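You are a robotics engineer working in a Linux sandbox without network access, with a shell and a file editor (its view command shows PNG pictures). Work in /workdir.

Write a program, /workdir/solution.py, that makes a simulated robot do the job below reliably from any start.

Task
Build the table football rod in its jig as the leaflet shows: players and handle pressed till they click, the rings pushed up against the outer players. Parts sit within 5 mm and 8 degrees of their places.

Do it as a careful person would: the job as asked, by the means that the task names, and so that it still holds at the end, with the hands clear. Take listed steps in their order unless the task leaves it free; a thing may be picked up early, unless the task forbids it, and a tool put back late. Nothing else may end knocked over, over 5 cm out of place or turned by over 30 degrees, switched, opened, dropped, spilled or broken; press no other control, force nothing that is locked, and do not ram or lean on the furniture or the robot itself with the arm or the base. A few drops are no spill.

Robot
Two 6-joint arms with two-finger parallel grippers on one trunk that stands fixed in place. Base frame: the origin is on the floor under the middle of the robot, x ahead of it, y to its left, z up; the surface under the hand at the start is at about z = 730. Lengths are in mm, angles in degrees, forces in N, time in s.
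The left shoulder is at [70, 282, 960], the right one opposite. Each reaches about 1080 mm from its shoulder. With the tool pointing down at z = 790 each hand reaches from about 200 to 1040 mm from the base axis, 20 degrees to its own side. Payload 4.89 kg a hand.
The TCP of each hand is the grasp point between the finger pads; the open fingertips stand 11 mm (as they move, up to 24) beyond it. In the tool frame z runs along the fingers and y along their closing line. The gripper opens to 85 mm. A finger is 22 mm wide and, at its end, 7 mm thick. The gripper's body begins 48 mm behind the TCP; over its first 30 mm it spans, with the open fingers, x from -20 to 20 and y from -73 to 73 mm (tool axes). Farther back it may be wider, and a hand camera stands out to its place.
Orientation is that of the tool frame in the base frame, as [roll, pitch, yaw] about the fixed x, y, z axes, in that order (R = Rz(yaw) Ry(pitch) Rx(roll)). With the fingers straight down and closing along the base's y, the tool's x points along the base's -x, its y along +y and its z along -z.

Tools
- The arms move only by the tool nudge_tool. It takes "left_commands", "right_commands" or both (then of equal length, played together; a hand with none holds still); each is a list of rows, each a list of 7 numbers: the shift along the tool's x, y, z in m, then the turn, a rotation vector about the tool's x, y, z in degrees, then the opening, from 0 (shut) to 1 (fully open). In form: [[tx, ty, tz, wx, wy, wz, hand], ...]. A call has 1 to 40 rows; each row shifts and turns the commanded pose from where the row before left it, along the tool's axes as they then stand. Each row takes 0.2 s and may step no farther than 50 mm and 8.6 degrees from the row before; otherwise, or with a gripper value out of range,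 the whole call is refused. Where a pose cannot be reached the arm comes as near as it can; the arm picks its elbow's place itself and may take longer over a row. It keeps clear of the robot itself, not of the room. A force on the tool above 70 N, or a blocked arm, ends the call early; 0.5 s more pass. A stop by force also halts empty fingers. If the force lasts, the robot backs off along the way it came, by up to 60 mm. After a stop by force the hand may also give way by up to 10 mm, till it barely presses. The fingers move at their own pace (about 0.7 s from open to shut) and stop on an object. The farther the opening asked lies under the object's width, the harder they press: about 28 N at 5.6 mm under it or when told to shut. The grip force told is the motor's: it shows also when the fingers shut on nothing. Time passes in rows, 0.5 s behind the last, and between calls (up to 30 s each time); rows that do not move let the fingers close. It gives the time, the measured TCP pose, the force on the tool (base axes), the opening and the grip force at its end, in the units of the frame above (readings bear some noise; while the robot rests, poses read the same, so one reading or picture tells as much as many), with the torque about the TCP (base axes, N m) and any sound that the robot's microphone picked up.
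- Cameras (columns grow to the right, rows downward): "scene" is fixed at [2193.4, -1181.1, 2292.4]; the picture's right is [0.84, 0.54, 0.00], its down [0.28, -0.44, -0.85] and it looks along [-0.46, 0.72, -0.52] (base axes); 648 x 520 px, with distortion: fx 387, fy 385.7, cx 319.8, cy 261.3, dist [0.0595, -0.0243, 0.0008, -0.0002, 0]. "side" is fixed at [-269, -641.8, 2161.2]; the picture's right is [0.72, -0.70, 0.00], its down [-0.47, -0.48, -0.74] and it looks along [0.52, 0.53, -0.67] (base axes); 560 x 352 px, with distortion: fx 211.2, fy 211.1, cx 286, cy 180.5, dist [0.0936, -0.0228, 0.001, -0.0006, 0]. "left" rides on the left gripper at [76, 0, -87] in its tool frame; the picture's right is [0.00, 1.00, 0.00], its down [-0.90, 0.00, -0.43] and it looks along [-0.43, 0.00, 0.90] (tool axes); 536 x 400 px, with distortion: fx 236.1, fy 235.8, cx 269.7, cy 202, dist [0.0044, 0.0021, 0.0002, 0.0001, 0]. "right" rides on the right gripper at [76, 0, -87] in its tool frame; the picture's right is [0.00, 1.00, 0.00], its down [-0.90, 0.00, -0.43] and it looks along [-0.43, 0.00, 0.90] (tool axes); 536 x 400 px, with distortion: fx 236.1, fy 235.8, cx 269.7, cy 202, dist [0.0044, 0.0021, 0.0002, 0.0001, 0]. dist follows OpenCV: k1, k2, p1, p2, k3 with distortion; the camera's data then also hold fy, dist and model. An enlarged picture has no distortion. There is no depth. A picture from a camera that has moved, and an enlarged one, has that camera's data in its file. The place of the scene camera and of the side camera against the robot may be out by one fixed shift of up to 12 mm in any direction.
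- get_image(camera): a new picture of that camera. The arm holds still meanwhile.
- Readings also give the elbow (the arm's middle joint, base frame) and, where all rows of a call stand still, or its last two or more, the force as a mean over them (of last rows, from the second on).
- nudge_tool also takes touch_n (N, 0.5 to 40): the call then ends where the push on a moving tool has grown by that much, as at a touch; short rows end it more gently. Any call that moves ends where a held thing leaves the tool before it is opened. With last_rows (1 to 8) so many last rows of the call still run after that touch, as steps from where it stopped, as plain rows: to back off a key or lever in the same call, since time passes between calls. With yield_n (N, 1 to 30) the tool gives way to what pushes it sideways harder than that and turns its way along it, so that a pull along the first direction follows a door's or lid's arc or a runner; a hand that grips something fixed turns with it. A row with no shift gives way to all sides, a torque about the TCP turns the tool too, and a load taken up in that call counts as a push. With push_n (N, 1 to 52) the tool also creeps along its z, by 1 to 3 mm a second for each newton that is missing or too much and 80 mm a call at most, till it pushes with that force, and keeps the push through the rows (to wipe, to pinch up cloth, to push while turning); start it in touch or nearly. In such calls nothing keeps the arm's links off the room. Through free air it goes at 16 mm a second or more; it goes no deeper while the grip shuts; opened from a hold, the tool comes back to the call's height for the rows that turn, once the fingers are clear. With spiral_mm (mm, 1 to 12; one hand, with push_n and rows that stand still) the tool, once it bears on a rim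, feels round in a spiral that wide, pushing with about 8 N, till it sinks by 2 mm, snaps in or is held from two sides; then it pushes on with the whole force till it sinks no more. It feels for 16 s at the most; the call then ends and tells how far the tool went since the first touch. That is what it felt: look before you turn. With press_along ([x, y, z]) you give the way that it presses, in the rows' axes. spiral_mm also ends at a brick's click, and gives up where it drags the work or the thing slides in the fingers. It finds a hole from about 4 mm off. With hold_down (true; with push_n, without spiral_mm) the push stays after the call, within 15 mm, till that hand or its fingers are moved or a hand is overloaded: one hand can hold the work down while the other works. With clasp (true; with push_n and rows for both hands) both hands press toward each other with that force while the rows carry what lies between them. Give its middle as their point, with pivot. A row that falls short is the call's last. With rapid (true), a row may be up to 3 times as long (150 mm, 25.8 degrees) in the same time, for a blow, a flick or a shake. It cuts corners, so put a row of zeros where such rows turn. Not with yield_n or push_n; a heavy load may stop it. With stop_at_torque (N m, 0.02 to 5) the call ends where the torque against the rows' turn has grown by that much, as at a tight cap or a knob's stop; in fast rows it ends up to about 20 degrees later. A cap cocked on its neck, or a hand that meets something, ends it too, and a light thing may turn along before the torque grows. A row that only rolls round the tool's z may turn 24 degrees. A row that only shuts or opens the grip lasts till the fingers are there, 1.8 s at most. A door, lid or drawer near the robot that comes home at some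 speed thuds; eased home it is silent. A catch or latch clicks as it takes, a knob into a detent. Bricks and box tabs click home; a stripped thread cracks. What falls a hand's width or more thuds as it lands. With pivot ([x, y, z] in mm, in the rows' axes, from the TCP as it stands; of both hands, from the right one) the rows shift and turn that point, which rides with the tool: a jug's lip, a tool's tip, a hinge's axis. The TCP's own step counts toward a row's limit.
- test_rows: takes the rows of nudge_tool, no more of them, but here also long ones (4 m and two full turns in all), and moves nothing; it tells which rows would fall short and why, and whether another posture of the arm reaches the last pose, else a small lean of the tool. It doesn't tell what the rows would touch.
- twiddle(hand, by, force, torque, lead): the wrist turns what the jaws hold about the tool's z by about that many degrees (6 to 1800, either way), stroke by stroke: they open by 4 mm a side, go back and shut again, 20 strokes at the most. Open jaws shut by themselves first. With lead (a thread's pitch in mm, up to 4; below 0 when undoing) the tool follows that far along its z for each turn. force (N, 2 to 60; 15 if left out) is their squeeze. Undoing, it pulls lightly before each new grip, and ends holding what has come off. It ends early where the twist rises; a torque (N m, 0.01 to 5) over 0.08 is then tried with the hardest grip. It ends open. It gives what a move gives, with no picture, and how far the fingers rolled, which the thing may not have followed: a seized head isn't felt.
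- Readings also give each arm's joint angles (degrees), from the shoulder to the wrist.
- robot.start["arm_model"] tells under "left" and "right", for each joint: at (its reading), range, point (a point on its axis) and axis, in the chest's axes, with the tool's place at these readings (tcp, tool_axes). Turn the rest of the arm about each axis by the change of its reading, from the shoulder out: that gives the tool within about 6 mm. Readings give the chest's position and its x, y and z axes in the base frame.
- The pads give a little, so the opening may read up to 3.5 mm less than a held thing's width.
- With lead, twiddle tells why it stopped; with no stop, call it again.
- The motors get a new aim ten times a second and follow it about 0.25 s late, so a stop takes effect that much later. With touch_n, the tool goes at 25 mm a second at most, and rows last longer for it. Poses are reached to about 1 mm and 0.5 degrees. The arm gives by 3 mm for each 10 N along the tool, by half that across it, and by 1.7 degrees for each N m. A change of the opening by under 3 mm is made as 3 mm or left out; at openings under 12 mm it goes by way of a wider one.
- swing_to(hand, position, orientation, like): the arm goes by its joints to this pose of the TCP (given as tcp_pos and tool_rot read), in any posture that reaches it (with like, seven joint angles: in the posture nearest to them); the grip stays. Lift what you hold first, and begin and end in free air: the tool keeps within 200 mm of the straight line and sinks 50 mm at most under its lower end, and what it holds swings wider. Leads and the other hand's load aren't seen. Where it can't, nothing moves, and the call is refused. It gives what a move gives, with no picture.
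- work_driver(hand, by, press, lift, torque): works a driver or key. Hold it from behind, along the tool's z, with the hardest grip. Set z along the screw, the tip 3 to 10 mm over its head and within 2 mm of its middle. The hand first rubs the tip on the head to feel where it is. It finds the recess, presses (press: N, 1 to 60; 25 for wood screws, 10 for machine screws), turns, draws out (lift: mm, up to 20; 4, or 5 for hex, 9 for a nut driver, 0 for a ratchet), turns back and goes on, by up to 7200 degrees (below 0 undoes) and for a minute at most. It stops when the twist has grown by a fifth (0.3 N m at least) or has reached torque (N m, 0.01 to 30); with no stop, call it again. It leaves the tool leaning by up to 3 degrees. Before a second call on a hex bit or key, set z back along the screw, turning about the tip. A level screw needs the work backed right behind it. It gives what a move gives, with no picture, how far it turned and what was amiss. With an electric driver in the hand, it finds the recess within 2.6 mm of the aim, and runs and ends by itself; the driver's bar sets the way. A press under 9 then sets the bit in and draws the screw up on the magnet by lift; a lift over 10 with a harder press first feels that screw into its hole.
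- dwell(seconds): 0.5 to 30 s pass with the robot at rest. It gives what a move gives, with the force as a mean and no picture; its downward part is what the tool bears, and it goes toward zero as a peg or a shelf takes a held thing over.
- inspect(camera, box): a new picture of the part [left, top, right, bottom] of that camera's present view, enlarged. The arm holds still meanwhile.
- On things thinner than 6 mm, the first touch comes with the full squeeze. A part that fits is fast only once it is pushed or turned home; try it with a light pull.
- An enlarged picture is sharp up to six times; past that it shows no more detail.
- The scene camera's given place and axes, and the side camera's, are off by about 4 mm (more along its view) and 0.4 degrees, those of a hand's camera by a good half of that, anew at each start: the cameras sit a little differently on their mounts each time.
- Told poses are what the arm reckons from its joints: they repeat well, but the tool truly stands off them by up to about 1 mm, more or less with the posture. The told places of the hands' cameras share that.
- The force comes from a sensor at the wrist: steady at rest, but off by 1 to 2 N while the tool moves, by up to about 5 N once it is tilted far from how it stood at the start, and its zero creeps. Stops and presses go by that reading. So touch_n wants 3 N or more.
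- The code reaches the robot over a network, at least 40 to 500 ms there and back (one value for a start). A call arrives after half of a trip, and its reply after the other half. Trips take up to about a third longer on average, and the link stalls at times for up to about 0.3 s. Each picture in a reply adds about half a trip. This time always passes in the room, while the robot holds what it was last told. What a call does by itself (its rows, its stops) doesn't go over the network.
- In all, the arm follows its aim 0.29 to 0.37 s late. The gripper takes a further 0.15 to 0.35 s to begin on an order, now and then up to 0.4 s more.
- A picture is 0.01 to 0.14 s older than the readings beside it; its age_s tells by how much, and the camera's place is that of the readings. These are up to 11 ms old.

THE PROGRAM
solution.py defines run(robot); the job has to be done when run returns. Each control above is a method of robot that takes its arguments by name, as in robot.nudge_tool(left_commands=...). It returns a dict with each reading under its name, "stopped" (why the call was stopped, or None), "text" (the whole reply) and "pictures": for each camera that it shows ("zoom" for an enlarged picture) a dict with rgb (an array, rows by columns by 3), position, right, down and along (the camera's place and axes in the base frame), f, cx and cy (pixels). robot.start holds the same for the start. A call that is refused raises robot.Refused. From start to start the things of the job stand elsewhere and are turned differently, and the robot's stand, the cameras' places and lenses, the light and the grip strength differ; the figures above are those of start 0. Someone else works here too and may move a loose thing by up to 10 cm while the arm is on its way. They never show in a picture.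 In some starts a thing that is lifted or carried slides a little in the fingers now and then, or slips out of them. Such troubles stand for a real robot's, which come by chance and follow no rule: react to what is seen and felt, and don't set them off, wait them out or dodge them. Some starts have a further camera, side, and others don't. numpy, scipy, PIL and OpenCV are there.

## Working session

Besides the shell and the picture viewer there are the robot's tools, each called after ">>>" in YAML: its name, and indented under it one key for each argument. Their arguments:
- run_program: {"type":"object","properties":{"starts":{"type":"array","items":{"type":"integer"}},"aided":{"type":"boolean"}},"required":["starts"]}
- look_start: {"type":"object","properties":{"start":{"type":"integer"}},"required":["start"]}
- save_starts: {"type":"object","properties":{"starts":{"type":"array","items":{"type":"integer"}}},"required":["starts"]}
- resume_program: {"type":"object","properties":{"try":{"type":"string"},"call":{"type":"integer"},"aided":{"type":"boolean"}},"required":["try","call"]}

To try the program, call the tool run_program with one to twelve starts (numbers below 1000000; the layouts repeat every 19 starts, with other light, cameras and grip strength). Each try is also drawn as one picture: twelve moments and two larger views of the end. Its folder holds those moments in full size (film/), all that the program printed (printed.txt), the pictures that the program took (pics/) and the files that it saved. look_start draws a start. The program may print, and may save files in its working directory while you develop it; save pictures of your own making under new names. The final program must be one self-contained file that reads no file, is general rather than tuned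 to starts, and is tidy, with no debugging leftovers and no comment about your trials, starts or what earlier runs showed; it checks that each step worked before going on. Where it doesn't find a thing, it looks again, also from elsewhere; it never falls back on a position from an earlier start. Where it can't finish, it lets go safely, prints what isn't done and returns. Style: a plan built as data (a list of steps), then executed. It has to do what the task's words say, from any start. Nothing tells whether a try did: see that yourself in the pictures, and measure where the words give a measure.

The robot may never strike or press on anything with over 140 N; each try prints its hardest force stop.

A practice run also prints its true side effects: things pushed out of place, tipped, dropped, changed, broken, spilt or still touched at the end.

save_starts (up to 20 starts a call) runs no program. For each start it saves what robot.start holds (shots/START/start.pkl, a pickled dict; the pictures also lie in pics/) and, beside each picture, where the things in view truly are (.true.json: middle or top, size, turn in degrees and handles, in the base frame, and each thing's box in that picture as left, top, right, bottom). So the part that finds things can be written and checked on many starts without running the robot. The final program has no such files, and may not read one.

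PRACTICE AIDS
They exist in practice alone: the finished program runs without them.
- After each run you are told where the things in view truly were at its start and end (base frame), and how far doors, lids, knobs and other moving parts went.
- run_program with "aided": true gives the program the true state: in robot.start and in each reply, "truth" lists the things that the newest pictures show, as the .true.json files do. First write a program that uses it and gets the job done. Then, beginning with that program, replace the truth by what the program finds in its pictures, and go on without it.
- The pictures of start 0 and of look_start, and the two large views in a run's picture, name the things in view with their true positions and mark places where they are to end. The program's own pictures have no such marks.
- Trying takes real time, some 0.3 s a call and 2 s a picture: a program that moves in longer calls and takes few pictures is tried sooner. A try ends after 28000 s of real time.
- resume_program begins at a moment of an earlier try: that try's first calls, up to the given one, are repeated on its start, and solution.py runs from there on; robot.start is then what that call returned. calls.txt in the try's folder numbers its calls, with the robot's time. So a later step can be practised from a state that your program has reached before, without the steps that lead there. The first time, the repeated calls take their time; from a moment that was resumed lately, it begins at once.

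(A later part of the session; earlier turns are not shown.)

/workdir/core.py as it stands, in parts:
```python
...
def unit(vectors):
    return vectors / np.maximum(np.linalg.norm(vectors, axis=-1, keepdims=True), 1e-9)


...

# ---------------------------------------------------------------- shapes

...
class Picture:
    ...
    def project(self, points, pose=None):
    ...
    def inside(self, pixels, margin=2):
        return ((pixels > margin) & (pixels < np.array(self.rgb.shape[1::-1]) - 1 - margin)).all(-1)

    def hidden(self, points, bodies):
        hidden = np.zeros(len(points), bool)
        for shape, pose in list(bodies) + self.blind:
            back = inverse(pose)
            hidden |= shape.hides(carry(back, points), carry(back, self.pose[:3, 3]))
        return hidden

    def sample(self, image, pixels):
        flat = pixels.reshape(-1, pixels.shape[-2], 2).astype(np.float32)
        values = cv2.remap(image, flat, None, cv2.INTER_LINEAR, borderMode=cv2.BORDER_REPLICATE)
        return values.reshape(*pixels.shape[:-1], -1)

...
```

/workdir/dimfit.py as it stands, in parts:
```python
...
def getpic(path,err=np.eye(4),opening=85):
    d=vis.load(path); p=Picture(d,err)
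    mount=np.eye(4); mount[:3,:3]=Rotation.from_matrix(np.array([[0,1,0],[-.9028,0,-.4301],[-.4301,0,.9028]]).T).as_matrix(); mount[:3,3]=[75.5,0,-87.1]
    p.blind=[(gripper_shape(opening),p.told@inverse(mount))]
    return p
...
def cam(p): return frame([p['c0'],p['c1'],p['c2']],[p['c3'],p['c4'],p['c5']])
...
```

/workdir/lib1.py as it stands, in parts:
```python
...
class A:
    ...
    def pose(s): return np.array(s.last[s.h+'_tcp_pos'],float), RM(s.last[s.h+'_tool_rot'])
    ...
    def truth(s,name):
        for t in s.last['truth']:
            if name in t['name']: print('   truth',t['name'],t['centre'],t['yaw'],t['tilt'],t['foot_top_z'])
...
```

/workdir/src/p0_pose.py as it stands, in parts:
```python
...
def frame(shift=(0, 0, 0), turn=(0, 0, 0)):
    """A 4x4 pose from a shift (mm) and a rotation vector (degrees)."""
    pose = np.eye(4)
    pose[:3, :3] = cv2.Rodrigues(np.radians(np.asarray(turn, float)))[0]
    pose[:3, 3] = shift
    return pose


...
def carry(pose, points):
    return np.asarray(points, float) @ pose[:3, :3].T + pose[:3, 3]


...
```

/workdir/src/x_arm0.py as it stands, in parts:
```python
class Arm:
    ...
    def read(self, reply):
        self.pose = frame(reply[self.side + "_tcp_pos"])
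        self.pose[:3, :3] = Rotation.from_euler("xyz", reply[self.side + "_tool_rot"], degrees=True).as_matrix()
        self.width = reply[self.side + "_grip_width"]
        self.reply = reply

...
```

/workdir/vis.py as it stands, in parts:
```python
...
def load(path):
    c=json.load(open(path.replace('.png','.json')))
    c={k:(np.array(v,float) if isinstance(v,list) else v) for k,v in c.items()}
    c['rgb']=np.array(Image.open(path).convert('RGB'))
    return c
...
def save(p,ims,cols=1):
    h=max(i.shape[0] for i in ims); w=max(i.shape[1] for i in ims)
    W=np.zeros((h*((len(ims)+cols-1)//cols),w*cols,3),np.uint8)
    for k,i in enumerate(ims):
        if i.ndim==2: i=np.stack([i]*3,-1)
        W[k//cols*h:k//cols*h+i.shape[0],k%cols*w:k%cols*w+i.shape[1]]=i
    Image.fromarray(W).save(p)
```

>>> run_program:
  starts: [0,1,2,3,4,5,6,7,8,9]
  aided: true

```text
start 0: the program ran to its end; ended at 63 s after 32 calls; force stops 0; side effects: none; picture: runs/018_start0/film.png
truly, at the start (base frame, mm): player back shell middle [520.0, 353.0, 739.0], turned -62.0 degrees; player back shell middle [617.0, -378.0, 739.0], turned -135.0 degrees; player back shell middle [499.0, -356.0, 739.0], turned 172.0 degrees; football rod middle [781.0, -80.0, 758.0], turned 0.0 degrees; spacer middle [722.0, 74.0, 749.0], turned 0.0 degrees; buffer middle [722.0, -74.0, 751.0], turned 91.0 degrees; spacer middle [722.0, 149.0, 749.0], turned 0.0 degrees; buffer middle [722.0, -139.0, 751.0], turned -90.0 degrees; bearing middle [722.0, 5.0, 753.0], turned 180.0 degrees; player front shell middle [658.0, 320.0, 737.0], turned 35.0 degrees; player front shell middle [468.0, -1.0, 737.0], turned 134.0 degrees; player front shell middle [548.0,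 -565.0, 737.0], turned -18.0 degrees; rod handle middle [722.0, -255.0, 750.0], turned -2.0 degrees
truly, at the end (base frame, mm): player back shell middle [520.0, 353.0, 739.0], turned -62.0 degrees; player back shell middle [617.0, -378.0, 739.0], turned -135.0 degrees; player back shell middle [499.0, -356.0, 739.0], turned 172.0 degrees; football rod middle [781.0, -80.0, 758.0], turned 0.0 degrees; spacer middle [722.0, 74.0, 749.0], turned 0.0 degrees; buffer middle [722.0, -74.0, 751.0], turned 91.0 degrees; spacer middle [722.0, 149.0, 749.0], turned 0.0 degrees; buffer middle [722.0, -139.0, 751.0], turned -90.0 degrees; bearing middle [722.0, 5.0, 753.0], turned 180.0 degrees; player front shell middle [658.0, 320.0, 737.0], turned 35.0 degrees; player front shell middle [468.0, -1.0, 737.0], turned 134.0 degrees; player front shell middle [548.0, -565.0, 737.0], turned -18.0 degrees; rod handle middle [722.0, -255.0, 750.0], turned -2.0 degrees; wash nozzle middle [520.0, -890.0, 746.0], turned -90.0 degrees
short right [ 400. -560. 1000.] 2.5238858928247985 []
short left [ 730.  260. 1040.] 2.963106478005905 []
short left [ 400.  560. 1000.] 2.615339366124386 []

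start 1: the program ran to its end; ended at 54 s after 32 calls; force stops 0; side effects: none; picture: runs/018_start1/film.png
truly, at the start (base frame, mm): player back shell middle [395.0, 318.0, 739.0], turned -118.0 degrees; player back shell middle [344.0, -220.0, 739.0], turned -4.0 degrees; player back shell middle [558.0, -427.0, 739.0], turned 103.0 degrees; football rod middle [631.0, -80.0, 758.0], turned 0.0 degrees; spacer middle [572.0, 74.0, 749.0], turned 0.0 degrees; buffer middle [572.0, -74.0, 751.0], turned 91.0 degrees; spacer middle [572.0, 149.0, 749.0], turned 0.0 degrees; buffer middle [572.0, -139.0, 751.0], turned -90.0 degrees; bearing middle [572.0, 5.0, 753.0], turned 180.0 degrees; player front shell middle [325.0, 133.0, 737.0], turned 11.0 degrees; player front shell middle [307.0, -75.0, 737.0], turned -1.0 degrees; player front shell middle [323.0, -465.0, 737.0], turned 11.0 degrees; rod handle middle [572.0, -255.0, 750.0], turned -2.0 degrees; leaflet middle [770.0, -185.0, 863.0], turned -92.0 degrees
truly, at the end (base frame, mm): player back shell middle [395.0, 318.0, 739.0], turned -118.0 degrees; player back shell middle [344.0, -220.0, 739.0], turned -4.0 degrees; player back shell middle [558.0, -427.0, 739.0], turned 103.0 degrees; football rod middle [631.0, -80.0, 758.0], turned 0.0 degrees; spacer middle [572.0, 74.0, 749.0], turned 0.0 degrees; buffer middle [572.0, -74.0, 751.0], turned 91.0 degrees; spacer middle [572.0, 149.0, 749.0], turned 0.0 degrees; buffer middle [572.0, -139.0, 751.0], turned -90.0 degrees; bearing middle [572.0, 5.0, 753.0], turned 180.0 degrees; player front shell middle [325.0, 133.0, 737.0], turned 11.0 degrees; player front shell middle [307.0, -75.0, 737.0], turned -1.0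 degrees; player front shell middle [323.0, -465.0, 737.0], turned 11.0 degrees; rod handle middle [572.0, -255.0, 750.0], turned -2.0 degrees; wash nozzle middle [430.0, -890.0, 746.0], turned -90.0 degrees; wash nozzle middle [370.0, -890.0, 746.0], turned -90.0 degrees; wash nozzle middle [490.0, -890.0, 746.0], turned -90.0 degrees
short right [ 730. -130. 1040.] 2.071231517720786 []

start 2: the program ran to its end; ended at 58 s after 32 calls; force stops 0; side effects: none; picture: runs/018_start2/film.png
truly, at the start (base frame, mm): player back shell middle [625.0, 392.0, 739.0], turned -97.0 degrees; player back shell middle [368.0, -32.0, 739.0], turned -180.0 degrees; player back shell middle [522.0, -351.0, 739.0], turned 146.0 degrees; football rod middle [681.0, -30.0, 758.0], turned 0.0 degrees; spacer middle [622.0, 124.0, 749.0], turned 0.0 degrees; buffer middle [622.0, -24.0, 751.0], turned 91.0 degrees; spacer middle [622.0, 199.0, 749.0], turned 0.0 degrees; buffer middle [622.0, -89.0, 751.0], turned -90.0 degrees; bearing middle [622.0, 55.0, 753.0], turned 180.0 degrees; player front shell middle [383.0, 187.0, 737.0], turned 148.0 degrees; player front shell middle [425.0, 291.0, 737.0], turned 88.0 degrees; player front shell middle [576.0, -498.0, 737.0], turned 107.0 degrees; rod handle middle [622.0, -205.0, 750.0], turned -2.0 degrees; leaflet middle [879.0, 87.0, 863.0], turned -88.0 degrees
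truly, at the end (base frame, mm): player back shell middle [625.0, 392.0, 739.0], turned -97.0 degrees; player back shell middle [368.0, -32.0, 739.0], turned -180.0 degrees; player back shell middle [522.0, -351.0, 739.0], turned 146.0 degrees; football rod middle [681.0, -30.0, 758.0], turned 0.0 degrees; spacer middle [622.0, 124.0, 749.0], turned 0.0 degrees; buffer middle [622.0, -24.0, 751.0], turned 91.0 degrees; spacer middle [622.0, 199.0, 749.0], turned 0.0 degrees; buffer middle [622.0, -89.0, 751.0], turned -90.0 degrees; bearing middle [622.0, 55.0, 753.0], turned 180.0 degrees; player front shell middle [383.0, 187.0, 737.0], turned 148.0 degrees; player front shell middle [425.0, 291.0, 737.0], turned 88.0 degrees; player front shell middle [576.0, -498.0, 737.0], turned 107.0 degrees; rod handle middle [622.0, -205.0, 750.0], turned -2.0 degrees; wash nozzle middle [420.0, -840.0, 746.0], turned -90.0 degrees; wash nozzle middle [480.0, -840.0, 746.0], turned -90.0 degrees; wash nozzle middle [540.0, -840.0, 746.0], turned -90.0 degrees
short left [ 400.  560. 1000.] 2.0248456731316335 []

start 3: the program ran to its end; ended at 55 s after 32 calls; force stops 0; side effects: none; picture: runs/018_start3/film.png
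truly, at the start (base frame, mm): player back shell middle [709.0, 383.0, 739.0], turned 150.0 degrees; player back shell middle [477.0, -302.0, 739.0], turned -173.0 degrees; player back shell middle [446.0, -98.0, 739.0], turned -174.0 degrees; football rod middle [731.0, -30.0, 758.0], turned 0.0 degrees; spacer middle [672.0, 124.0, 749.0], turned 0.0 degrees; buffer middle [672.0, -24.0, 751.0], turned 91.0 degrees; spacer middle [672.0, 199.0, 749.0], turned 0.0 degrees; buffer middle [672.0, -89.0, 751.0], turned -90.0 degrees; bearing middle [672.0, 55.0, 753.0], turned 180.0 degrees; player front shell middle [425.0, 69.0, 737.0], turned 19.0 degrees; player front shell middle [444.0, 337.0, 737.0], turned 147.0 degrees; player front shell middle [543.0, -477.0, 737.0], turned -62.0 degrees; rod handle middle [672.0, -205.0, 750.0], turned -2.0 degrees; leaflet middle [916.0, -131.0, 863.0], turned -97.0 degrees
truly, at the end (base frame, mm): player back shell middle [709.0, 383.0, 739.0], turned 150.0 degrees; player back shell middle [477.0, -302.0, 739.0], turned -173.0 degrees; player back shell middle [446.0, -98.0, 739.0], turned -174.0 degrees; football rod middle [731.0, -30.0, 758.0], turned 0.0 degrees; spacer middle [672.0, 124.0, 749.0], turned 0.0 degrees; buffer middle [672.0, -24.0, 751.0], turned 91.0 degrees; spacer middle [672.0, 199.0, 749.0], turned 0.0 degrees; buffer middle [672.0, -89.0, 751.0], turned -90.0 degrees; bearing middle [672.0, 55.0, 753.0], turned 180.0 degrees; player front shell middle [425.0, 69.0, 737.0], turned 19.0 degrees; player front shell middle [444.0, 337.0, 737.0], turned 147.0 degrees; player front shell middle [543.0, -477.0, 737.0], turned -62.0 degrees; rod handle middle [672.0, -205.0, 750.0], turned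 -2.0 degrees; wash nozzle middle [470.0, -840.0, 746.0], turned -90.0 degrees; wash nozzle middle [530.0, -840.0, 746.0], turned -90.0 degrees; wash nozzle middle [590.0, -840.0, 746.0], turned -90.0 degrees
short left [ 400.  560. 1000.] 2.700000000000033 []

start 4: the program ran to its end; ended at 59 s after 32 calls; force stops 0; side effects: none; picture: runs/018_start4/film.png
truly, at the start (base frame, mm): player back shell middle [506.0, 353.0, 739.0], turned -69.0 degrees; player back shell middle [465.0, -185.0, 739.0], turned 160.0 degrees; player back shell middle [544.0, -400.0, 739.0], turned -169.0 degrees; football rod middle [781.0, -80.0, 758.0], turned 0.0 degrees; spacer middle [722.0, 74.0, 749.0], turned 0.0 degrees; buffer middle [722.0, -74.0, 751.0], turned 91.0 degrees; spacer middle [722.0, 149.0, 749.0], turned 0.0 degrees; buffer middle [722.0, -139.0, 751.0], turned -90.0 degrees; bearing middle [722.0, 5.0, 753.0], turned 180.0 degrees; player front shell middle [462.0, 145.0, 737.0], turned 150.0 degrees; player front shell middle [478.0, -32.0, 737.0], turned -171.0 degrees; player front shell middle [584.0, -560.0, 737.0], turned -125.0 degrees; rod handle middle [722.0, -255.0, 750.0], turned -2.0 degrees; leaflet middle [992.0, -74.0, 863.0], turned -91.0 degrees
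truly, at the end (base frame, mm): player back shell middle [506.0, 353.0, 739.0], turned -69.0 degrees; player back shell middle [465.0, -185.0, 739.0], turned 160.0 degrees; player back shell middle [544.0, -400.0, 739.0], turned -169.0 degrees; football rod middle [781.0, -80.0, 758.0], turned 0.0 degrees; spacer middle [722.0, 74.0, 749.0], turned 0.0 degrees; buffer middle [722.0, -74.0, 751.0], turned 91.0 degrees; spacer middle [722.0, 149.0, 749.0], turned 0.0 degrees; buffer middle [722.0, -139.0, 751.0], turned -90.0 degrees; bearing middle [722.0, 5.0, 753.0], turned 180.0 degrees; player front shell middle [462.0, 145.0, 737.0], turned 150.0 degrees; player front shell middle [478.0, -32.0, 737.0], turned -171.0 degrees; player front shell middle [584.0, -560.0, 737.0], turned -125.0 degrees; rod handle middle [722.0, -255.0, 750.0], turned -2.0 degrees; wash nozzle middle [520.0, -890.0, 746.0], turned -90.0 degrees

start 5: the program ran to its end; ended at 60 s after 32 calls; force stops 0; side effects: none; picture: runs/018_start5/film.png
truly, at the start (base frame, mm): player back shell middle [522.0, 232.0, 739.0], turned 36.0 degrees; player back shell middle [465.0, -347.0, 739.0], turned 140.0 degrees; player back shell middle [674.0, -445.0, 739.0], turned -119.0 degrees; football rod middle [781.0, -130.0, 758.0], turned 0.0 degrees; spacer middle [721.0, 24.0, 749.0], turned 0.0 degrees; buffer middle [722.0, -124.0, 751.0], turned 91.0 degrees; spacer middle [721.0, 99.0, 749.0], turned 0.0 degrees; buffer middle [722.0, -189.0, 751.0], turned -90.0 degrees; bearing middle [722.0, -45.0, 753.0], turned -180.0 degrees; player front shell middle [663.0, 246.0, 737.0], turned -24.0 degrees; player front shell middle [461.0, 66.0, 737.0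], turned 16.0 degrees; player front shell middle [590.0, -582.0, 737.0], turned -75.0 degrees; rod handle middle [722.0, -305.0, 750.0], turned -2.0 degrees
truly, at the end (base frame, mm): player back shell middle [522.0, 232.0, 739.0], turned 36.0 degrees; player back shell middle [465.0, -347.0, 739.0], turned 140.0 degrees; player back shell middle [674.0, -445.0, 739.0], turned -119.0 degrees; football rod middle [781.0, -130.0, 758.0], turned 0.0 degrees; spacer middle [721.0, 24.0, 749.0], turned 0.0 degrees; buffer middle [722.0, -124.0, 751.0], turned 91.0 degrees; spacer middle [721.0, 99.0, 749.0], turned 0.0 degrees; buffer middle [722.0, -189.0, 751.0], turned -90.0 degrees; bearing middle [722.0, -45.0, 753.0], turned -180.0 degrees; player front shell middle [663.0, 246.0, 737.0], turned -24.0 degrees; player front shell middle [461.0, 66.0, 737.0], turned 16.0 degrees; player front shell middle [590.0, -582.0, 737.0], turned -75.0 degrees; rod handle middle [722.0, -305.0, 750.0], turned -2.0 degrees
short left [ 400.  560. 1000.] 2.3790754506740983 []

start 6: the program ran to its end; ended at 65 s after 32 calls; force stops 0; side effects: none; picture: runs/018_start6/film.png
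truly, at the start (base frame, mm): player back shell middle [302.0, 150.0, 739.0], turned 177.0 degrees; player back shell middle [415.0, -384.0, 739.0], turned 107.0 degrees; player back shell middle [273.0, -308.0, 739.0], turned -136.0 degrees; football rod middle [581.0, -130.0, 758.0], turned 0.0 degrees; spacer middle [521.0, 24.0, 749.0], turned 0.0 degrees; buffer middle [522.0, -124.0, 751.0], turned 91.0 degrees; spacer middle [522.0, 99.0, 749.0], turned 0.0 degrees; buffer middle [522.0, -189.0, 751.0], turned -90.0 degrees; bearing middle [522.0, -45.0, 753.0], turned 180.0 degrees; player front shell middle [407.0, 254.0, 737.0], turned -60.0 degrees; player front shell middle [478.0, 166.0, 737.0], turned -98.0 degrees; player front shell middle [299.0, -511.0, 737.0], turned -131.0 degrees; rod handle middle [522.0, -305.0, 750.0], turned -2.0 degrees; leaflet middle [784.0, -111.0, 863.0], turned -93.0 degrees; paper coaster middle [1025.0, 425.0, 1051.0], turned 180.0 degrees; nail bag middle [1055.0, -265.0, 1175.0], turned 172.0 degrees
truly, at the end (base frame, mm): player back shell middle [302.0, 150.0, 739.0], turned 177.0 degrees; player back shell middle [415.0, -384.0, 739.0], turned 107.0 degrees; player back shell middle [273.0, -308.0, 739.0], turned -136.0 degrees; football rod middle [581.0, -130.0, 758.0], turned 0.0 degrees; spacer middle [521.0, 24.0, 749.0], turned 0.0 degrees; buffer middle [522.0, -124.0, 751.0], turned 91.0 degrees; spacer middle [522.0, 99.0, 749.0], turned 0.0 degrees; buffer middle [522.0, -189.0, 751.0], turned -90.0 degrees; bearing middle [522.0, -45.0, 753.0], turned 180.0 degrees; player front shell middle [407.0, 254.0, 737.0], turned -60.0 degrees; player front shell middle [478.0, 166.0, 737.0], turned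 -98.0 degrees; player front shell middle [299.0, -511.0, 737.0], turned -131.0 degrees; rod handle middle [522.0, -305.0, 750.0], turned -2.0 degrees
short right [ 405. -150.  880.] 2.1377558326432133 []
short right [ 400. -560. 1000.] 2.2113344387496228 []
short left [ 730.  260. 1040.] 2.4779023386727173 []
short left [ 400.  560. 1000.] 2.675817632051961 []

start 7: the program ran to its end; ended at 63 s after 32 calls; force stops 0; side effects: none; picture: runs/018_start7/film.png
truly, at the start (base frame, mm): player back shell middle [435.0, 389.0, 739.0], turned -49.0 degrees; player back shell middle [328.0, -178.0, 739.0], turned -159.0 degrees; player back shell middle [392.0, -468.0, 739.0], turned 38.0 degrees; football rod middle [631.0, -30.0, 758.0], turned 0.0 degrees; spacer middle [572.0, 124.0, 749.0], turned 0.0 degrees; buffer middle [572.0, -24.0, 751.0], turned 91.0 degrees; spacer middle [572.0, 199.0, 749.0], turned 0.0 degrees; buffer middle [572.0, -89.0, 751.0], turned -90.0 degrees; bearing middle [572.0, 55.0, 753.0], turned 180.0 degrees; player front shell middle [560.0, 398.0, 737.0], turned 31.0 degrees; player front shell middle [342.0, 113.0, 737.0], turned 2.0 degrees; player front shell middle [435.0, -306.0, 737.0], turned 103.0 degrees; rod handle middle [572.0, -205.0, 750.0], turned -2.0 degrees; leaflet middle [804.0, 67.0, 863.0], turned -80.0 degrees
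truly, at the end (base frame, mm): player back shell middle [435.0, 389.0, 739.0], turned -49.0 degrees; player back shell middle [328.0, -178.0, 739.0], turned -159.0 degrees; player back shell middle [392.0, -468.0, 739.0], turned 38.0 degrees; football rod middle [631.0, -30.0, 758.0], turned 0.0 degrees; spacer middle [572.0, 124.0, 749.0], turned 0.0 degrees; buffer middle [572.0, -24.0, 751.0], turned 91.0 degrees; spacer middle [572.0, 199.0, 749.0], turned 0.0 degrees; buffer middle [572.0, -89.0, 751.0], turned -90.0 degrees; bearing middle [572.0, 55.0, 753.0], turned 180.0 degrees; player front shell middle [560.0, 398.0, 737.0], turned 31.0 degrees; player front shell middle [342.0, 113.0, 737.0], turned 2.0 degrees; player front shell middle [435.0, -306.0, 737.0], turned 103.0 degrees; rod handle middle [572.0, -205.0, 750.0], turned -2.0 degrees; wash nozzle middle [430.0, -840.0, 746.0], turned -90.0 degrees; wash nozzle middle [370.0, -840.0, 746.0], turned -90.0 degrees; wash nozzle middle [490.0, -840.0, 746.0], turned -90.0 degrees
short right [ 730. -130. 1040.] 2.731300056749492 []
short left [ 730.  260. 1040.] 3.7229020937973005 []
short left [ 400.  560. 1000.] 2.362202362203561 []

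start 8: the program ran to its end; ended at 65 s after 32 calls; force stops 0; side effects: none; picture: runs/018_start8/film.png
truly, at the start (base frame, mm): player back shell middle [483.0, 183.0, 739.0], turned -98.0 degrees; player back shell middle [397.0, -210.0, 739.0], turned 136.0 degrees; player back shell middle [537.0, -585.0, 739.0], turned -70.0 degrees; football rod middle [731.0, -130.0, 758.0], turned 0.0 degrees; spacer middle [671.0, 24.0, 749.0], turned 0.0 degrees; buffer middle [672.0, -124.0, 751.0], turned 91.0 degrees; spacer middle [672.0, 99.0, 749.0], turned 0.0 degrees; buffer middle [672.0, -189.0, 751.0], turned -90.0 degrees; bearing middle [672.0, -45.0, 753.0], turned 180.0 degrees; player front shell middle [572.0, 289.0, 737.0], turned 39.0 degrees; player front shell middle [426.0, 62.0, 737.0], turned -1.0 degrees; player front shell middle [495.0, -439.0, 737.0], turned 130.0 degrees; rod handle middle [672.0, -305.0, 750.0], turned -2.0 degrees; leaflet middle [909.0, -130.0, 863.0], turned -82.0 degrees
truly, at the end (base frame, mm): player back shell middle [483.0, 183.0, 739.0], turned -98.0 degrees; player back shell middle [397.0, -210.0, 739.0], turned 136.0 degrees; player back shell middle [537.0, -585.0, 739.0], turned -70.0 degrees; football rod middle [731.0, -130.0, 758.0], turned 0.0 degrees; spacer middle [671.0, 24.0, 749.0], turned 0.0 degrees; buffer middle [672.0, -124.0, 751.0], turned 91.0 degrees; spacer middle [672.0, 99.0, 749.0], turned 0.0 degrees; buffer middle [672.0, -189.0, 751.0], turned -90.0 degrees; bearing middle [672.0, -45.0, 753.0], turned 180.0 degrees; player front shell middle [572.0, 289.0, 737.0], turned 39.0 degrees; player front shell middle [426.0, 62.0, 737.0], turned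 -1.0 degrees; player front shell middle [495.0, -439.0, 737.0], turned 130.0 degrees; rod handle middle [672.0, -305.0, 750.0], turned -2.0 degrees
short left [ 400.  560. 1000.] 2.1563858652847667 []

start 9: the program ran to its end; ended at 68 s after 32 calls; force stops 0; side effects: none; picture: runs/018_start9/film.png
truly, at the start (base frame, mm): player back shell middle [500.0, 288.0, 739.0], turned 82.0 degrees; player back shell middle [331.0, -233.0, 739.0], turned 35.0 degrees; player back shell middle [356.0, -410.0, 739.0], turned 11.0 degrees; football rod middle [631.0, -30.0, 758.0], turned 0.0 degrees; spacer middle [572.0, 124.0, 749.0], turned 0.0 degrees; buffer middle [572.0, -24.0, 751.0], turned 91.0 degrees; spacer middle [572.0, 199.0, 749.0], turned 0.0 degrees; buffer middle [572.0, -89.0, 751.0], turned -90.0 degrees; bearing middle [572.0, 55.0, 753.0], turned 180.0 degrees; player front shell middle [408.0, 400.0, 737.0], turned 55.0 degrees; player front shell middle [329.0, 200.0, 737.0], turned 157.0 degrees; player front shell middle [473.0, -349.0, 737.0], turned 67.0 degrees; rod handle middle [572.0, -205.0, 750.0], turned -2.0 degrees; leaflet middle [808.0, -73.0, 863.0], turned -92.0 degrees
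truly, at the end (base frame, mm): player back shell middle [500.0, 288.0, 739.0], turned 82.0 degrees; player back shell middle [331.0, -233.0, 739.0], turned 35.0 degrees; player back shell middle [356.0, -410.0, 739.0], turned 11.0 degrees; football rod middle [631.0, -30.0, 758.0], turned 0.0 degrees; spacer middle [572.0, 124.0, 749.0], turned 0.0 degrees; buffer middle [572.0, -24.0, 751.0], turned 91.0 degrees; spacer middle [572.0, 199.0, 749.0], turned 0.0 degrees; buffer middle [572.0, -89.0, 751.0], turned -90.0 degrees; bearing middle [572.0, 55.0, 753.0], turned 180.0 degrees; player front shell middle [408.0, 400.0, 737.0], turned 55.0 degrees; player front shell middle [329.0, 200.0, 737.0], turned 157.0 degrees; player front shell middle [473.0, -349.0, 737.0], turned 67.0 degrees; rod handle middle [572.0, -205.0, 750.0], turned -2.0 degrees; wash nozzle middle [430.0, -840.0, 746.0], turned -90.0 degrees; wash nozzle middle [370.0, -840.0, 746.0], turned -90.0 degrees; wash nozzle middle [490.0, -840.0, 746.0], turned -90.0 degrees
short left [ 730.  260. 1040.] 2.596150997149352 []
```

```bash
cd /workdir; ls runs; ls runs/018*/ runs/018*/pics
```

```text
002_start1
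003_start1
004_start1
005_start1
006_start1
007_start1
008_start1
009_start1
010_start1
011_start1
012_start1
013_start1
014_start1
015_start1
016_start1
017_start1
018_start0
018_start1
018_start2
018_start3
018_start4
018_start5
018_start6
018_start7
018_start8
018_start9
runs/018_start0/:
calls.txt
film
film.png
pics
printed.txt
solution.py
truth.json

runs/018_start0/pics:
000_left.json
000_left.png
000_right.json
000_right.png
000_scene.json
000_scene.png
000_side.json
000_side.png
005_right.json
005_right.png
007_right.json
007_right.png
010_right.json
010_right.png
012_right.json
012_right.png
015_right.json
015_right.png
017_right.json
017_right.png
020_right.json
020_right.png
022_right.json
022_right.png
027_left.json
027_left.png
029_left.json
029_left.png
032_left.json
032_left.png
034_left.json
034_left.png
037_left.json
037_left.png
040_left.json
040_left.png

runs/018_start1/:
calls.txt
film
film.png
pics
printed.txt
solution.py
truth.json

runs/018_start1/pics:
000_left.json
000_left.png
000_right.json
000_right.png
000_scene.json
000_scene.png
000_side.json
000_side.png
005_right.json
005_right.png
007_right.json
007_right.png
010_right.json
010_right.png
012_right.json
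012_right.png
014_right.json
014_right.png
017_right.json
017_right.png
019_right.json
019_right.png
022_right.json
022_right.png
026_left.json
026_left.png
028_left.json
028_left.png
030_left.json
030_left.png
033_left.json
033_left.png
035_left.json
035_left.png
038_left.json
038_left.png

runs/018_start2/:
calls.txt
film
film.png
pics
printed.txt
solution.py
truth.json

runs/018_start2/pics:
000_left.json
000_left.png
000_right.json
000_right.png
000_scene.json
000_scene.png
000_side.json
000_side.png
005_right.json
005_right.png
007_right.json
007_right.png
010_right.json
010_right.png
012_right.json
012_right.png
014_right.json
014_right.png
017_right.json
017_right.png
019_right.json
019_right.png
022_right.json
022_right.png
026_left.json
026_left.png
028_left.json
028_left.png
031_left.json
031_left.png
033_left.json
033_left.png
036_left.json
036_left.png
038_left.json
038_left.png

runs/018_start3/:
calls.txt
film
film.png
pics
printed.txt
solution.py
truth.json

runs/018_start3/pics:
000_left.json
000_left.png
000_right.json
000_right.png
000_scene.json
000_scene.png
000_side.json
000_side.png
005_right.json
005_right.png
007_right.json
007_right.png
010_right.json
010_right.png
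012_right.json
012_right.png
014_right.json
014_right.png
017_right.json
017_right.png
019_right.json
019_right.png
022_right.json
022_right.png
026_left.json
026_left.png
028_left.json
028_left.png
030_left.json
030_left.png
033_left.json
033_left.png
035_left.json
035_left.png
038_left.json
038_left.png

runs/018_start4/:
calls.txt
film
film.png
pics
printed.txt
solution.py
truth.json

runs/018_start4/pics:
000_left.json
000_left.png
000_right.json
000_right.png
000_scene.json
000_scene.png
000_side.json
000_side.png
005_right.json
005_right.png
007_right.json
007_right.png
010_right.json
010_right.png
012_right.json
012_right.png
014_right.json
014_right.png
017_right.json
017_right.png
019_right.json
019_right.png
022_right.json
022_right.png
026_left.json
026_left.png
028_left.json
028_left.png
031_left.json
031_left.png
033_left.json
033_left.png
036_left.json
036_left.png
038_left.json
038_left.png

runs/018_start5/:
calls.txt
film
film.png
pics
printed.txt
solution.py
truth.json

runs/018_start5/pics:
000_left.json
000_left.png
000_right.json
000_right.png
000_scene.json
000_scene.png
000_side.json
000_side.png
005_right.json
005_right.png
007_right.json
007_right.png
010_right.json
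010_right.png
012_right.json
012_right.png
015_right.json
015_right.png
017_right.json
017_right.png
020_right.json
020_right.png
022_right.json
022_right.png
026_left.json
026_left.png
029_left.json
029_left.png
031_left.json
031_left.png
034_left.json
034_left.png
036_left.json
036_left.png
039_left.json
039_left.png

runs/018_start6/:
calls.txt
film
film.png
pics
printed.txt
solution.py
truth.json

runs/018_start6/pics:
000_left.json
000_left.png
000_right.json
000_right.png
000_scene.json
000_scene.png
000_side.json
000_side.png
005_right.json
005_right.png
007_right.json
007_right.png
010_right.json
010_right.png
013_right.json
013_right.png
015_right.json
015_right.png
018_right.json
018_right.png
021_right.json
021_right.png
023_right.json
023_right.png
028_left.json
028_left.png
030_left.json
030_left.png
033_left.json
033_left.png
035_left.json
035_left.png
038_left.json
038_left.png
040_left.json
040_left.png

runs/018_start7/:
calls.txt
film
film.png
pics
printed.txt
solution.py
truth.json

runs/018_start7/pics:
000_left.json
000_left.png
000_right.json
000_right.png
000_scene.json
000_scene.png
000_side.json
000_side.png
005_right.json
005_right.png
007_right.json
007_right.png
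010_right.json
010_right.png
012_right.json
012_right.png
015_right.json
015_right.png
017_right.json
017_right.png
020_right.json
020_right.png
023_right.json
023_right.png
027_left.json
027_left.png
029_left.json
029_left.png
031_left.json
031_left.png
034_left.json
034_left.png
037_left.json
037_left.png
039_left.json
039_left.png

runs/018_start8/:
calls.txt
film
film.png
pics
printed.txt
solution.py
truth.json

runs/018_start8/pics:
000_left.json
000_left.png
000_right.json
000_right.png
000_scene.json
000_scene.png
000_side.json
000_side.png
005_right.json
005_right.png
007_right.json
007_right.png
010_right.json
010_right.png
012_right.json
012_right.png
015_right.json
015_right.png
017_right.json
017_right.png
020_right.json
020_right.png
022_right.json
022_right.png
027_left.json
027_left.png
029_left.json
029_left.png
032_left.json
032_left.png
034_left.json
034_left.png
037_left.json
037_left.png
039_left.json
039_left.png

runs/018_start9/:
calls.txt
film
film.png
pics
printed.txt
solution.py
truth.json

runs/018_start9/pics:
000_left.json
000_left.png
000_right.json
000_right.png
000_scene.json
000_scene.png
000_side.json
000_side.png
005_right.json
005_right.png
007_right.json
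007_right.png
010_right.json
010_right.png
012_right.json
012_right.png
015_right.json
015_right.png
017_right.json
017_right.png
020_right.json
020_right.png
023_right.json
023_right.png
027_left.json
027_left.png
029_left.json
029_left.png
032_left.json
032_left.png
034_left.json
034_left.png
037_left.json
037_left.png
040_left.json
040_left.png
```

```bash
cd /workdir; python3 - <<'EOF'
s=open('core.py').read()
i=s.index('# ---------------------------------------------------------------- shapes')
open('src/old_rest.py','w').write(s[i:])
EOF
cat > mapdev.py <<'EOF'
from dimfit import *
import json
def survey(n):
    fs=sorted(f for f in glob.glob(f'runs/018_start{n}/pics/0*.png') if not f.split('/')[-1].startswith('000'))
    return [getpic(fs[i]) for i in (0,1,2,3,8,9)],[getpic(f) for f in fs[4:8]],[getpic(f) for f in fs[10:14]]
RES=2.
xs=np.arange(200,860,RES); ys=np.arange(-740,540,RES)
G=np.stack([*np.meshgrid(xs,ys,indexing='ij'),np.full((len(xs),len(ys)),748.)],-1)
def mosaic(pics,norm):
    out=np.zeros(G.shape,np.float32); best=np.zeros(G.shape[:2])
    for p in pics:
        px=p.project(G); ray=unit(p.pose[:3,3]-G)
        sub=G[::4,::4]
        hid=p.hidden(sub.reshape(-1,3),[]).reshape(sub.shape[:2]).astype(np.uint8)
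        hid=cv2.resize(cv2.dilate(hid,np.ones((3,3),np.uint8)),G.shape[1::-1],interpolation=cv2.INTER_NEAREST)
        w=p.inside(px)*(hid==0)*ray[...,2]
        im=np.log(p.sample(p.rgb.astype(np.float32),px)+8)
        green=(im[...,1]-im[...,0]>.15)&(im[...,1]-im[...,2]>.03)&(w>.6)
        med=np.median(im[green],0)
        if norm==1: im=im-med+np.log([85,135,100])
        if norm==2:
            g=green.astype(np.float32); k=.02
            loc=(cv2.GaussianBlur(im*g[...,None],(0,0),15)+k*med)/(cv2.GaussianBlur(g,(0,0),15)[...,None]+k)
            im=im-loc+np.log([85,135,100])
        if norm==0: print(np.exp(med).round(),end='')
        m=w>best; out[m]=im[m]; best[m]=w[m]
    return np.clip(np.exp(out)-8,0,255).astype(np.uint8)[::-1,::-1]
if __name__=='__main__':
    ims=[]
    for n in range(10):
        mosaic(survey(n)[0],0); print()
        ims.append(mosaic(survey(n)[0],1))
    vis.save('v/a.png',ims,3)
EOF
python3 mapdev.py
```

```text
[ 95. 134. 112.][ 94. 134. 110.][ 88. 126. 106.][ 93. 128. 105.][ 80. 122.  98.][ 86. 122. 100.]
[ 95. 136. 107.][ 97. 143. 112.][ 77. 119.  91.][ 98. 138. 104.][ 90. 129.  96.][ 83. 117.  83.]
[ 98. 138. 114.][106. 154. 129.][ 99. 144. 121.][105. 145. 120.][ 80. 120. 100.][ 90. 130. 104.]
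[110. 160. 137.][118. 176. 150.][112. 168. 144.][115. 165. 140.][110. 154. 124.][110. 148. 118.]
[ 89. 131. 110.][102. 151. 126.][ 92. 138. 117.][ 85. 121. 101.][ 71. 111.  90.][ 78. 114.  95.]
[113. 155. 130.][107. 148. 121.][ 97. 135. 114.][ 97. 132. 108.][ 83. 118.  91.][ 78. 107.  83.]
[ 88. 126.  99.][ 93. 141. 113.][ 70. 111.  87.][ 70. 104.  81.][ 98. 140. 108.][ 92. 130.  97.]
[113. 158. 130.][108. 160. 134.][121. 180. 152.][120. 164. 135.][100. 150. 124.][ 93. 137. 112.]
[ 98. 148. 129.][109. 166. 144.][ 92. 146. 132.][ 96. 142. 121.][ 87. 128. 104.][ 81. 112.  90.]
[101. 147. 124.][104. 156. 132.][ 98. 150. 127.][ 93. 134. 112.][ 83. 126. 102.][ 76. 114.  89.]
```

View /workdir/v/a.png

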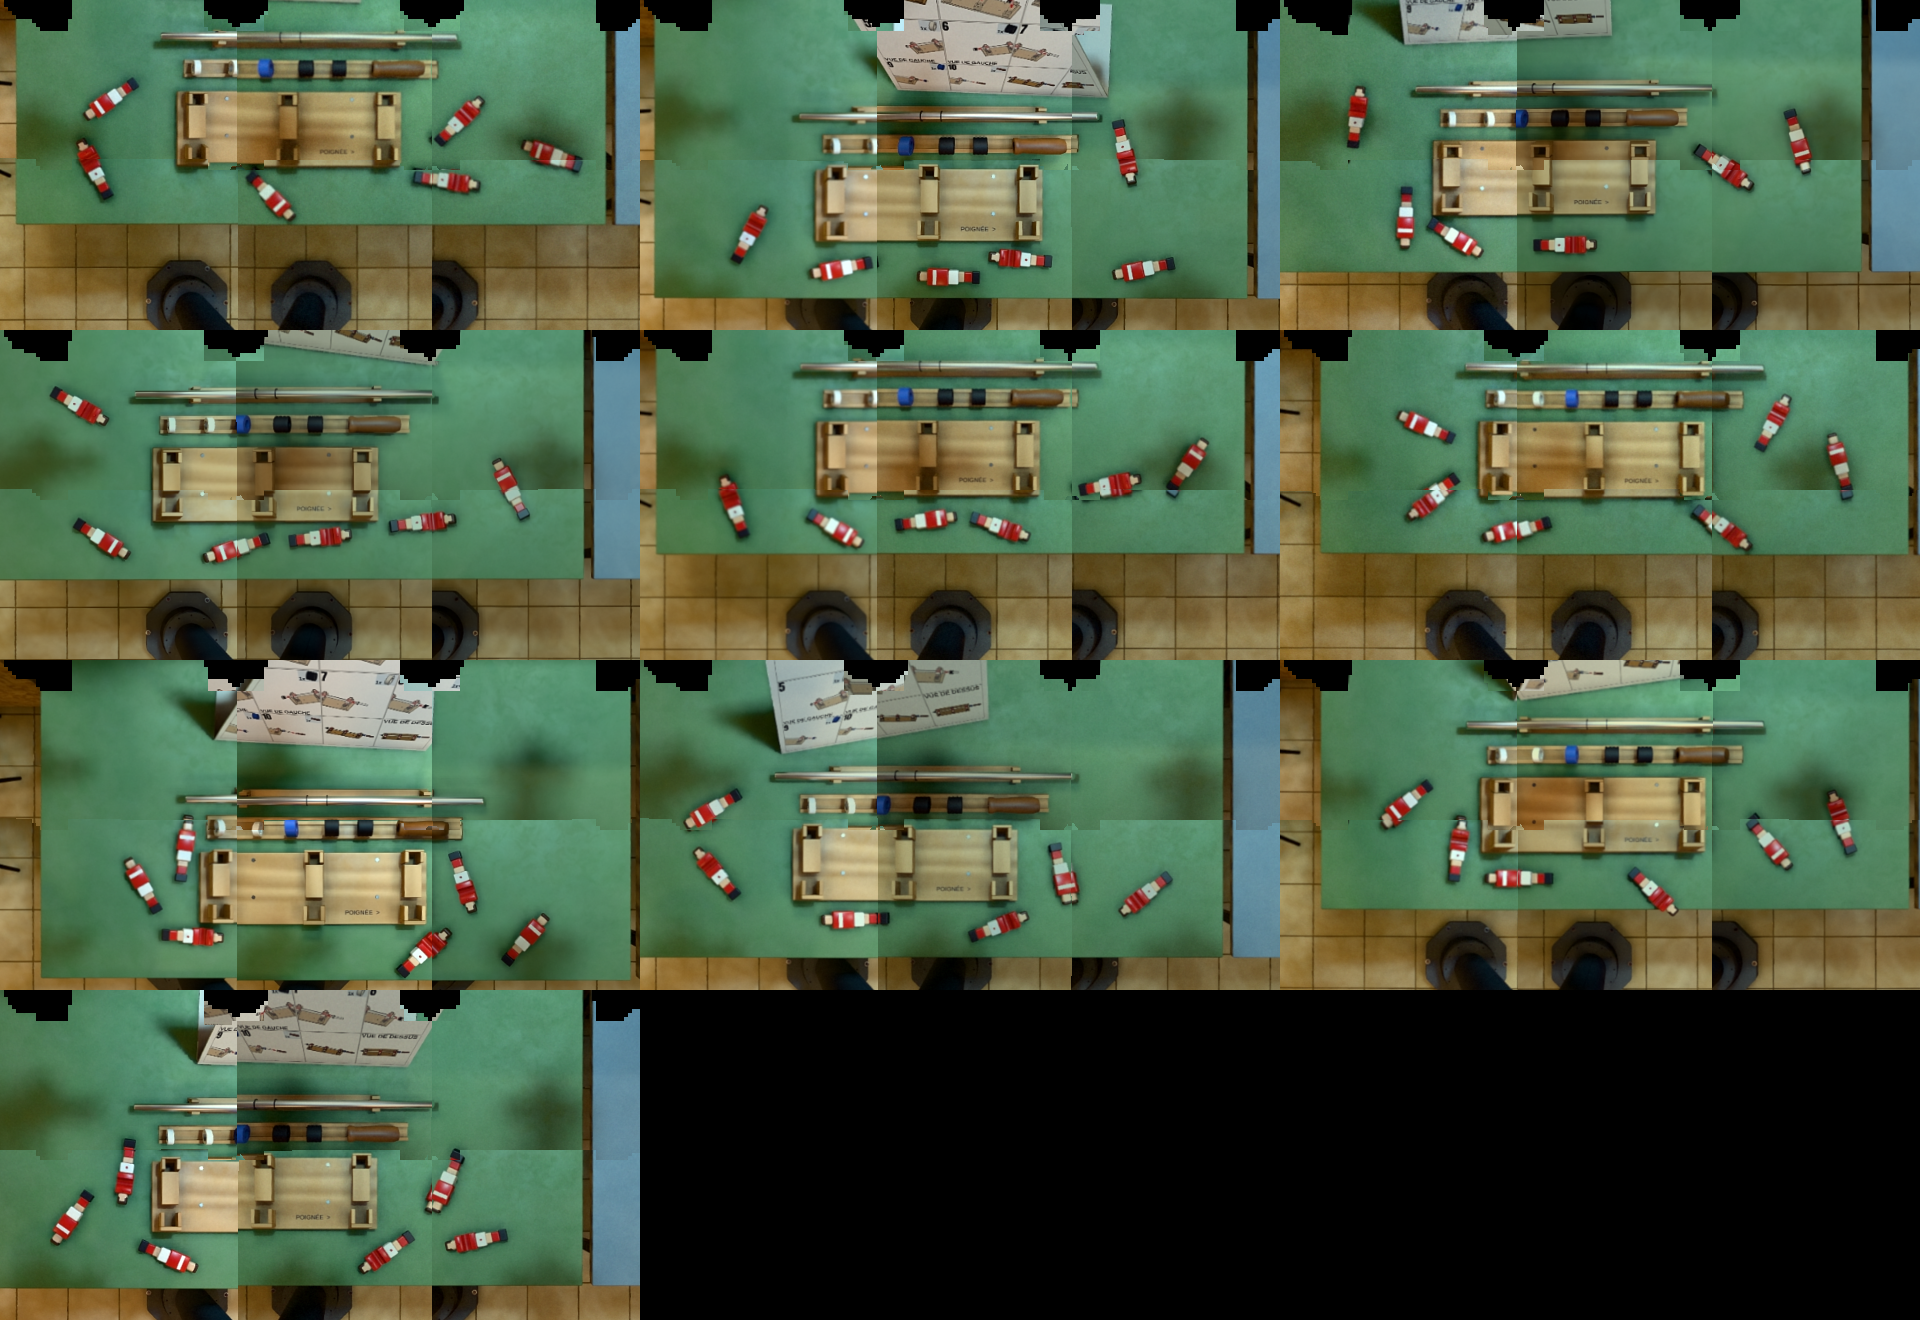

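```bash
cd /workdir; cat > coldev.py <<'EOF'
from mapdev import *
np.set_printoptions(suppress=True,precision=2,linewidth=200)
S={}
for n in range(10):
    T=json.load(open(f'runs/018_start{n}/truth.json')); a,b,c=survey(n)
    rod=[t for t in T if t['name']=='football rod'][0]['centre']; J=np.array([rod[0]-176.,rod[1]+40,730])
    pts=[]
    for t in T:
        c0=np.array(t['centre'],float)
        if 'shell' in t['name']:
            P=frame([c0[0],c0[1],744],(0,0,t['yaw']+90))
            for k,q in (('red',(8,0,0)),('red',(37,9,0)),('sock',(-40,0,0)),('shorts',(-10,8,0)),('boot',(-56,0,0)),('skin',(-26,0,0)),('table',(0,30,-14)),('table',(0,-30,-14))): pts.append((k,carry(P,q)))
            pts.append(('stripe' if 'front' in t['name'] else 'nostripe',carry(P,(28,0,0))))
        elif t['name'] in('spacer','buffer','bearing','rod handle'):
            for dx in (-6,0,6): pts.append((t['name'],c0+[dx,0,13]))
        elif t['name']=='football rod':
            for dy in (-280,-150,-50,150,280): pts.append(('rod',c0+[0,dy,4]))
    for y in (-95,95,60,-60): pts.append(('wood',J+[10,y,12]))
    for y in (150,80,10,-70,-145): pts.append(('chan',J+[117,y,4]))
    for g,ps in (('far',a),('near',b+c)):
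      for p in ps:
        im=np.log(cv2.GaussianBlur(p.rgb,(0,0),.7).astype(np.float32)+8)
        green=(im[...,1]-im[...,0]>.15)&(im[...,1]-im[...,2]>.03)&(im[...,1]>np.log(45))
        im=im-np.median(im[green],0)
        X=np.array([q for _,q in pts]); px=p.project(X); ok=p.inside(px)&~p.hidden(X,[])&(unit(p.pose[:3,3]-X)[:,2]>.8)
        v=p.sample(im,px[None])[0]
        for (k,_),o,u in zip(pts,ok,v):
            if o: S.setdefault(k,[]).append([u[0]-u[1],u[2]-u[1],u[1]])
for k,v in S.items():
    v=np.array(v); print(f'{k:11s}',len(v),*[np.percentile(v[:,i],[3,15,50,85,97]) for i in range(3)])
import pickle; pickle.dump(S,open('v/cols.pkl','wb'))
im=np.full((700,1400,3),255,np.uint8); col=dict(red=(255,0,0),shorts=(150,150,150),boot=(0,0,90),table=(0,160,0),spacer=(0,200,255),buffer=(0,0,0),bearing=(0,0,255),wood=(230,200,0),chan=(255,150,0),rod=(255,0,255),**{'rod handle':(120,60,0)})
for k,c in col.items():
    for a,b,l in S[k]:
        cv2.circle(im,(int(150+a*230),int(400-b*300)),2,c,-1); cv2.circle(im,(int(850+a*230),int(200-l*200)),2,c,-1)
vis.save('v/a.png',[im])
EOF
python3 coldev.py
```

```text
table       354 [-0.09 -0.04  0.01  0.09  0.24] [-0.55 -0.23 -0.02  0.03  0.06] [-0.7  -0.45 -0.09  0.02  0.11]
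red         300 [0.91 1.21 1.87 2.16 2.26] [-0.68 -0.34  0.1   0.31  0.4 ] [-1.74 -1.51 -1.17 -0.48 -0.15]
sock        168 [1.01 1.38 1.95 2.15 2.27] [-0.67 -0.34  0.06  0.32  0.44] [-1.72 -1.52 -1.2  -0.61 -0.21]
shorts      173 [0.29 0.31 0.35 0.45 0.52] [0.09 0.17 0.24 0.29 0.32] [0.19 0.33 0.5  0.63 0.68]
boot        169 [0.04 0.12 0.41 0.84 1.09] [-0.11  0.27  0.41  0.51  0.58] [-2.13 -1.68 -1.23 -0.57 -0.38]
skin        166 [0.42 0.48 0.54 0.64 0.77] [-0.12  0.04  0.11  0.16  0.2 ] [-0.17  0.03  0.27  0.41  0.46]
nostripe    74 [1.34 1.76 2.1  2.28 2.39] [-0.66 -0.49 -0.2   0.2   0.31] [-2.19 -1.84 -1.54 -1.04 -0.7 ]
stripe      71 [0.36 0.41 0.49 0.65 1.16] [0.05 0.15 0.22 0.29 0.31] [-0.5   0.13  0.37  0.6   0.67]
rod         75 [0.3  0.33 0.4  0.52 0.58] [0.02 0.11 0.21 0.26 0.3 ] [-0.34 -0.14  0.24  0.48  0.64]
rod handle  59 [0.46 0.51 0.68 0.79 0.85] [-0.57 -0.35 -0.05  0.16  0.21] [-0.82 -0.65 -0.43 -0.17 -0.08]
spacer      194 [0.25 0.31 0.35 0.38 0.47] [0.12 0.2  0.27 0.31 0.33] [0.23 0.46 0.61 0.68 0.73]
buffer      184 [0.05 0.1  0.19 0.34 0.65] [0.26 0.36 0.41 0.49 0.56] [-2.17 -1.56 -1.03 -0.76 -0.65]
bearing     105 [-0.38 -0.28 -0.12  0.08  0.21] [0.65 0.76 0.92 1.01 1.05] [-0.71 -0.47 -0.13  0.16  0.22]
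wood        252 [0.5  0.53 0.57 0.62 0.81] [-0.48 -0.12 -0.02  0.03  0.06] [-0.35  0.01  0.23  0.31  0.37]
chan        191 [0.4  0.46 0.52 0.59 0.77] [-0.37 -0.07  0.04  0.09  0.15] [-0.47 -0.06  0.17  0.26  0.33]
```

View /workdir/v/a.png

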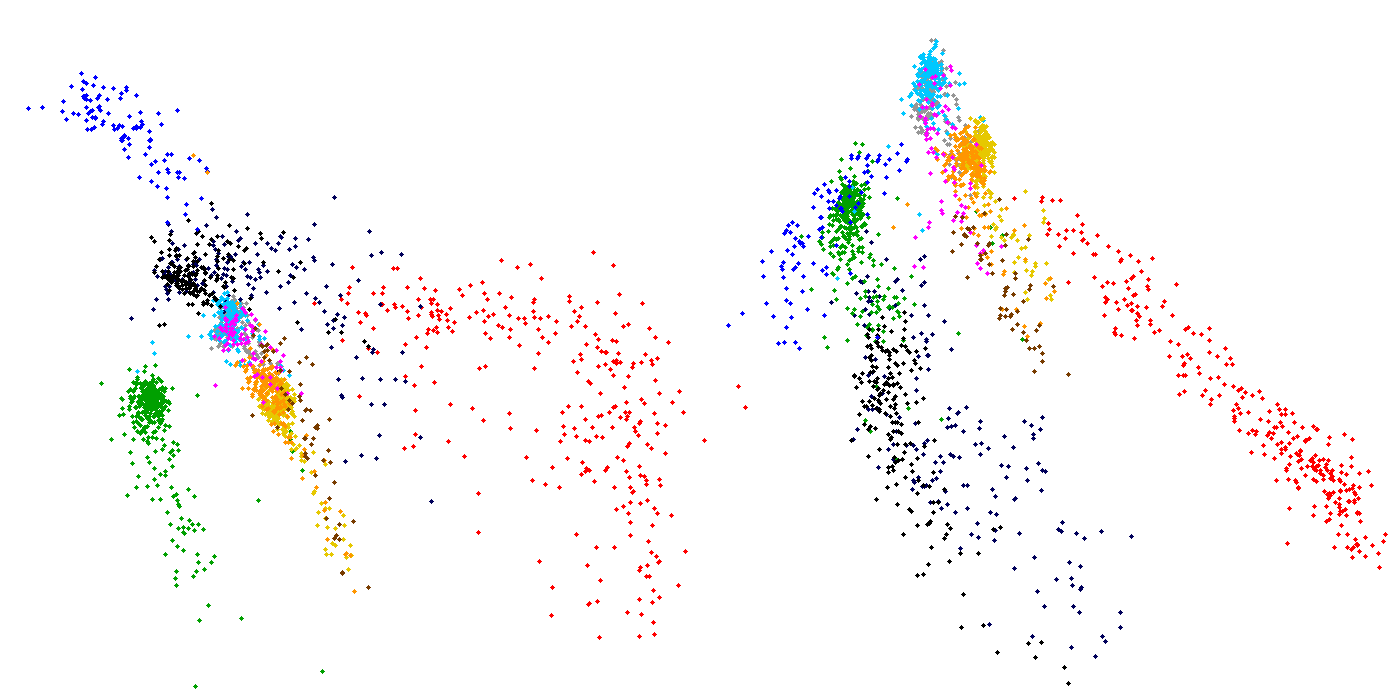

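```bash
cd /workdir; cat > fitshell.py <<'EOF'
from dimfit import *
import pickle
P='runs/013_start1/pics/'
jp=pickle.load(open('jigpar.pkl','rb')); C={k:jp[k] for k in jp if k[0]=='c'}
def pp(ns): return [getpic(P+'%03d_zoom.png'%n) for n in ns]
ims=[]
for ns,x,y,yaw,front in (([73,78,83,88,93],343.75,-220.9,85.45,0),([98,103,109,114,118],306.87,-75.9,89,1)):
    pics=pp(ns)
    for p in pics:
        pass
    T=frame([x,y,729.6],(0,0,yaw))
    for i in (1,2,3):
        p=pics[i]; p.pose=p.told@cam(C)
    for i in (0,4):
        p=pics[i]; p.pose=p.told@cam(C)
        ims.append(cv2.resize((255*(p.rgb/255.)**.6).astype(np.uint8),None,fx=1.7,fy=1.7,interpolation=cv2.INTER_CUBIC))
ims.append(cv2.resize((255*(vis.load('runs/015_start1/pics/184_zoom.png')['rgb']/255.)**.6).astype(np.uint8),None,fx=1.7,fy=1.7))
ims.append(cv2.resize((255*(vis.load('runs/017_start1/pics/'+sorted(f.split('/')[-1] for f in glob.glob('runs/017_start1/pics/1*right.png'))[1])['rgb'][90:240,0:260]/255.)**.6).astype(np.uint8),None,fx=3.5,fy=3.5,interpolation=cv2.INTER_CUBIC))
vis.save('v/a.png',ims,2)
EOF
python3 fitshell.py
```

```text
(no output)
```

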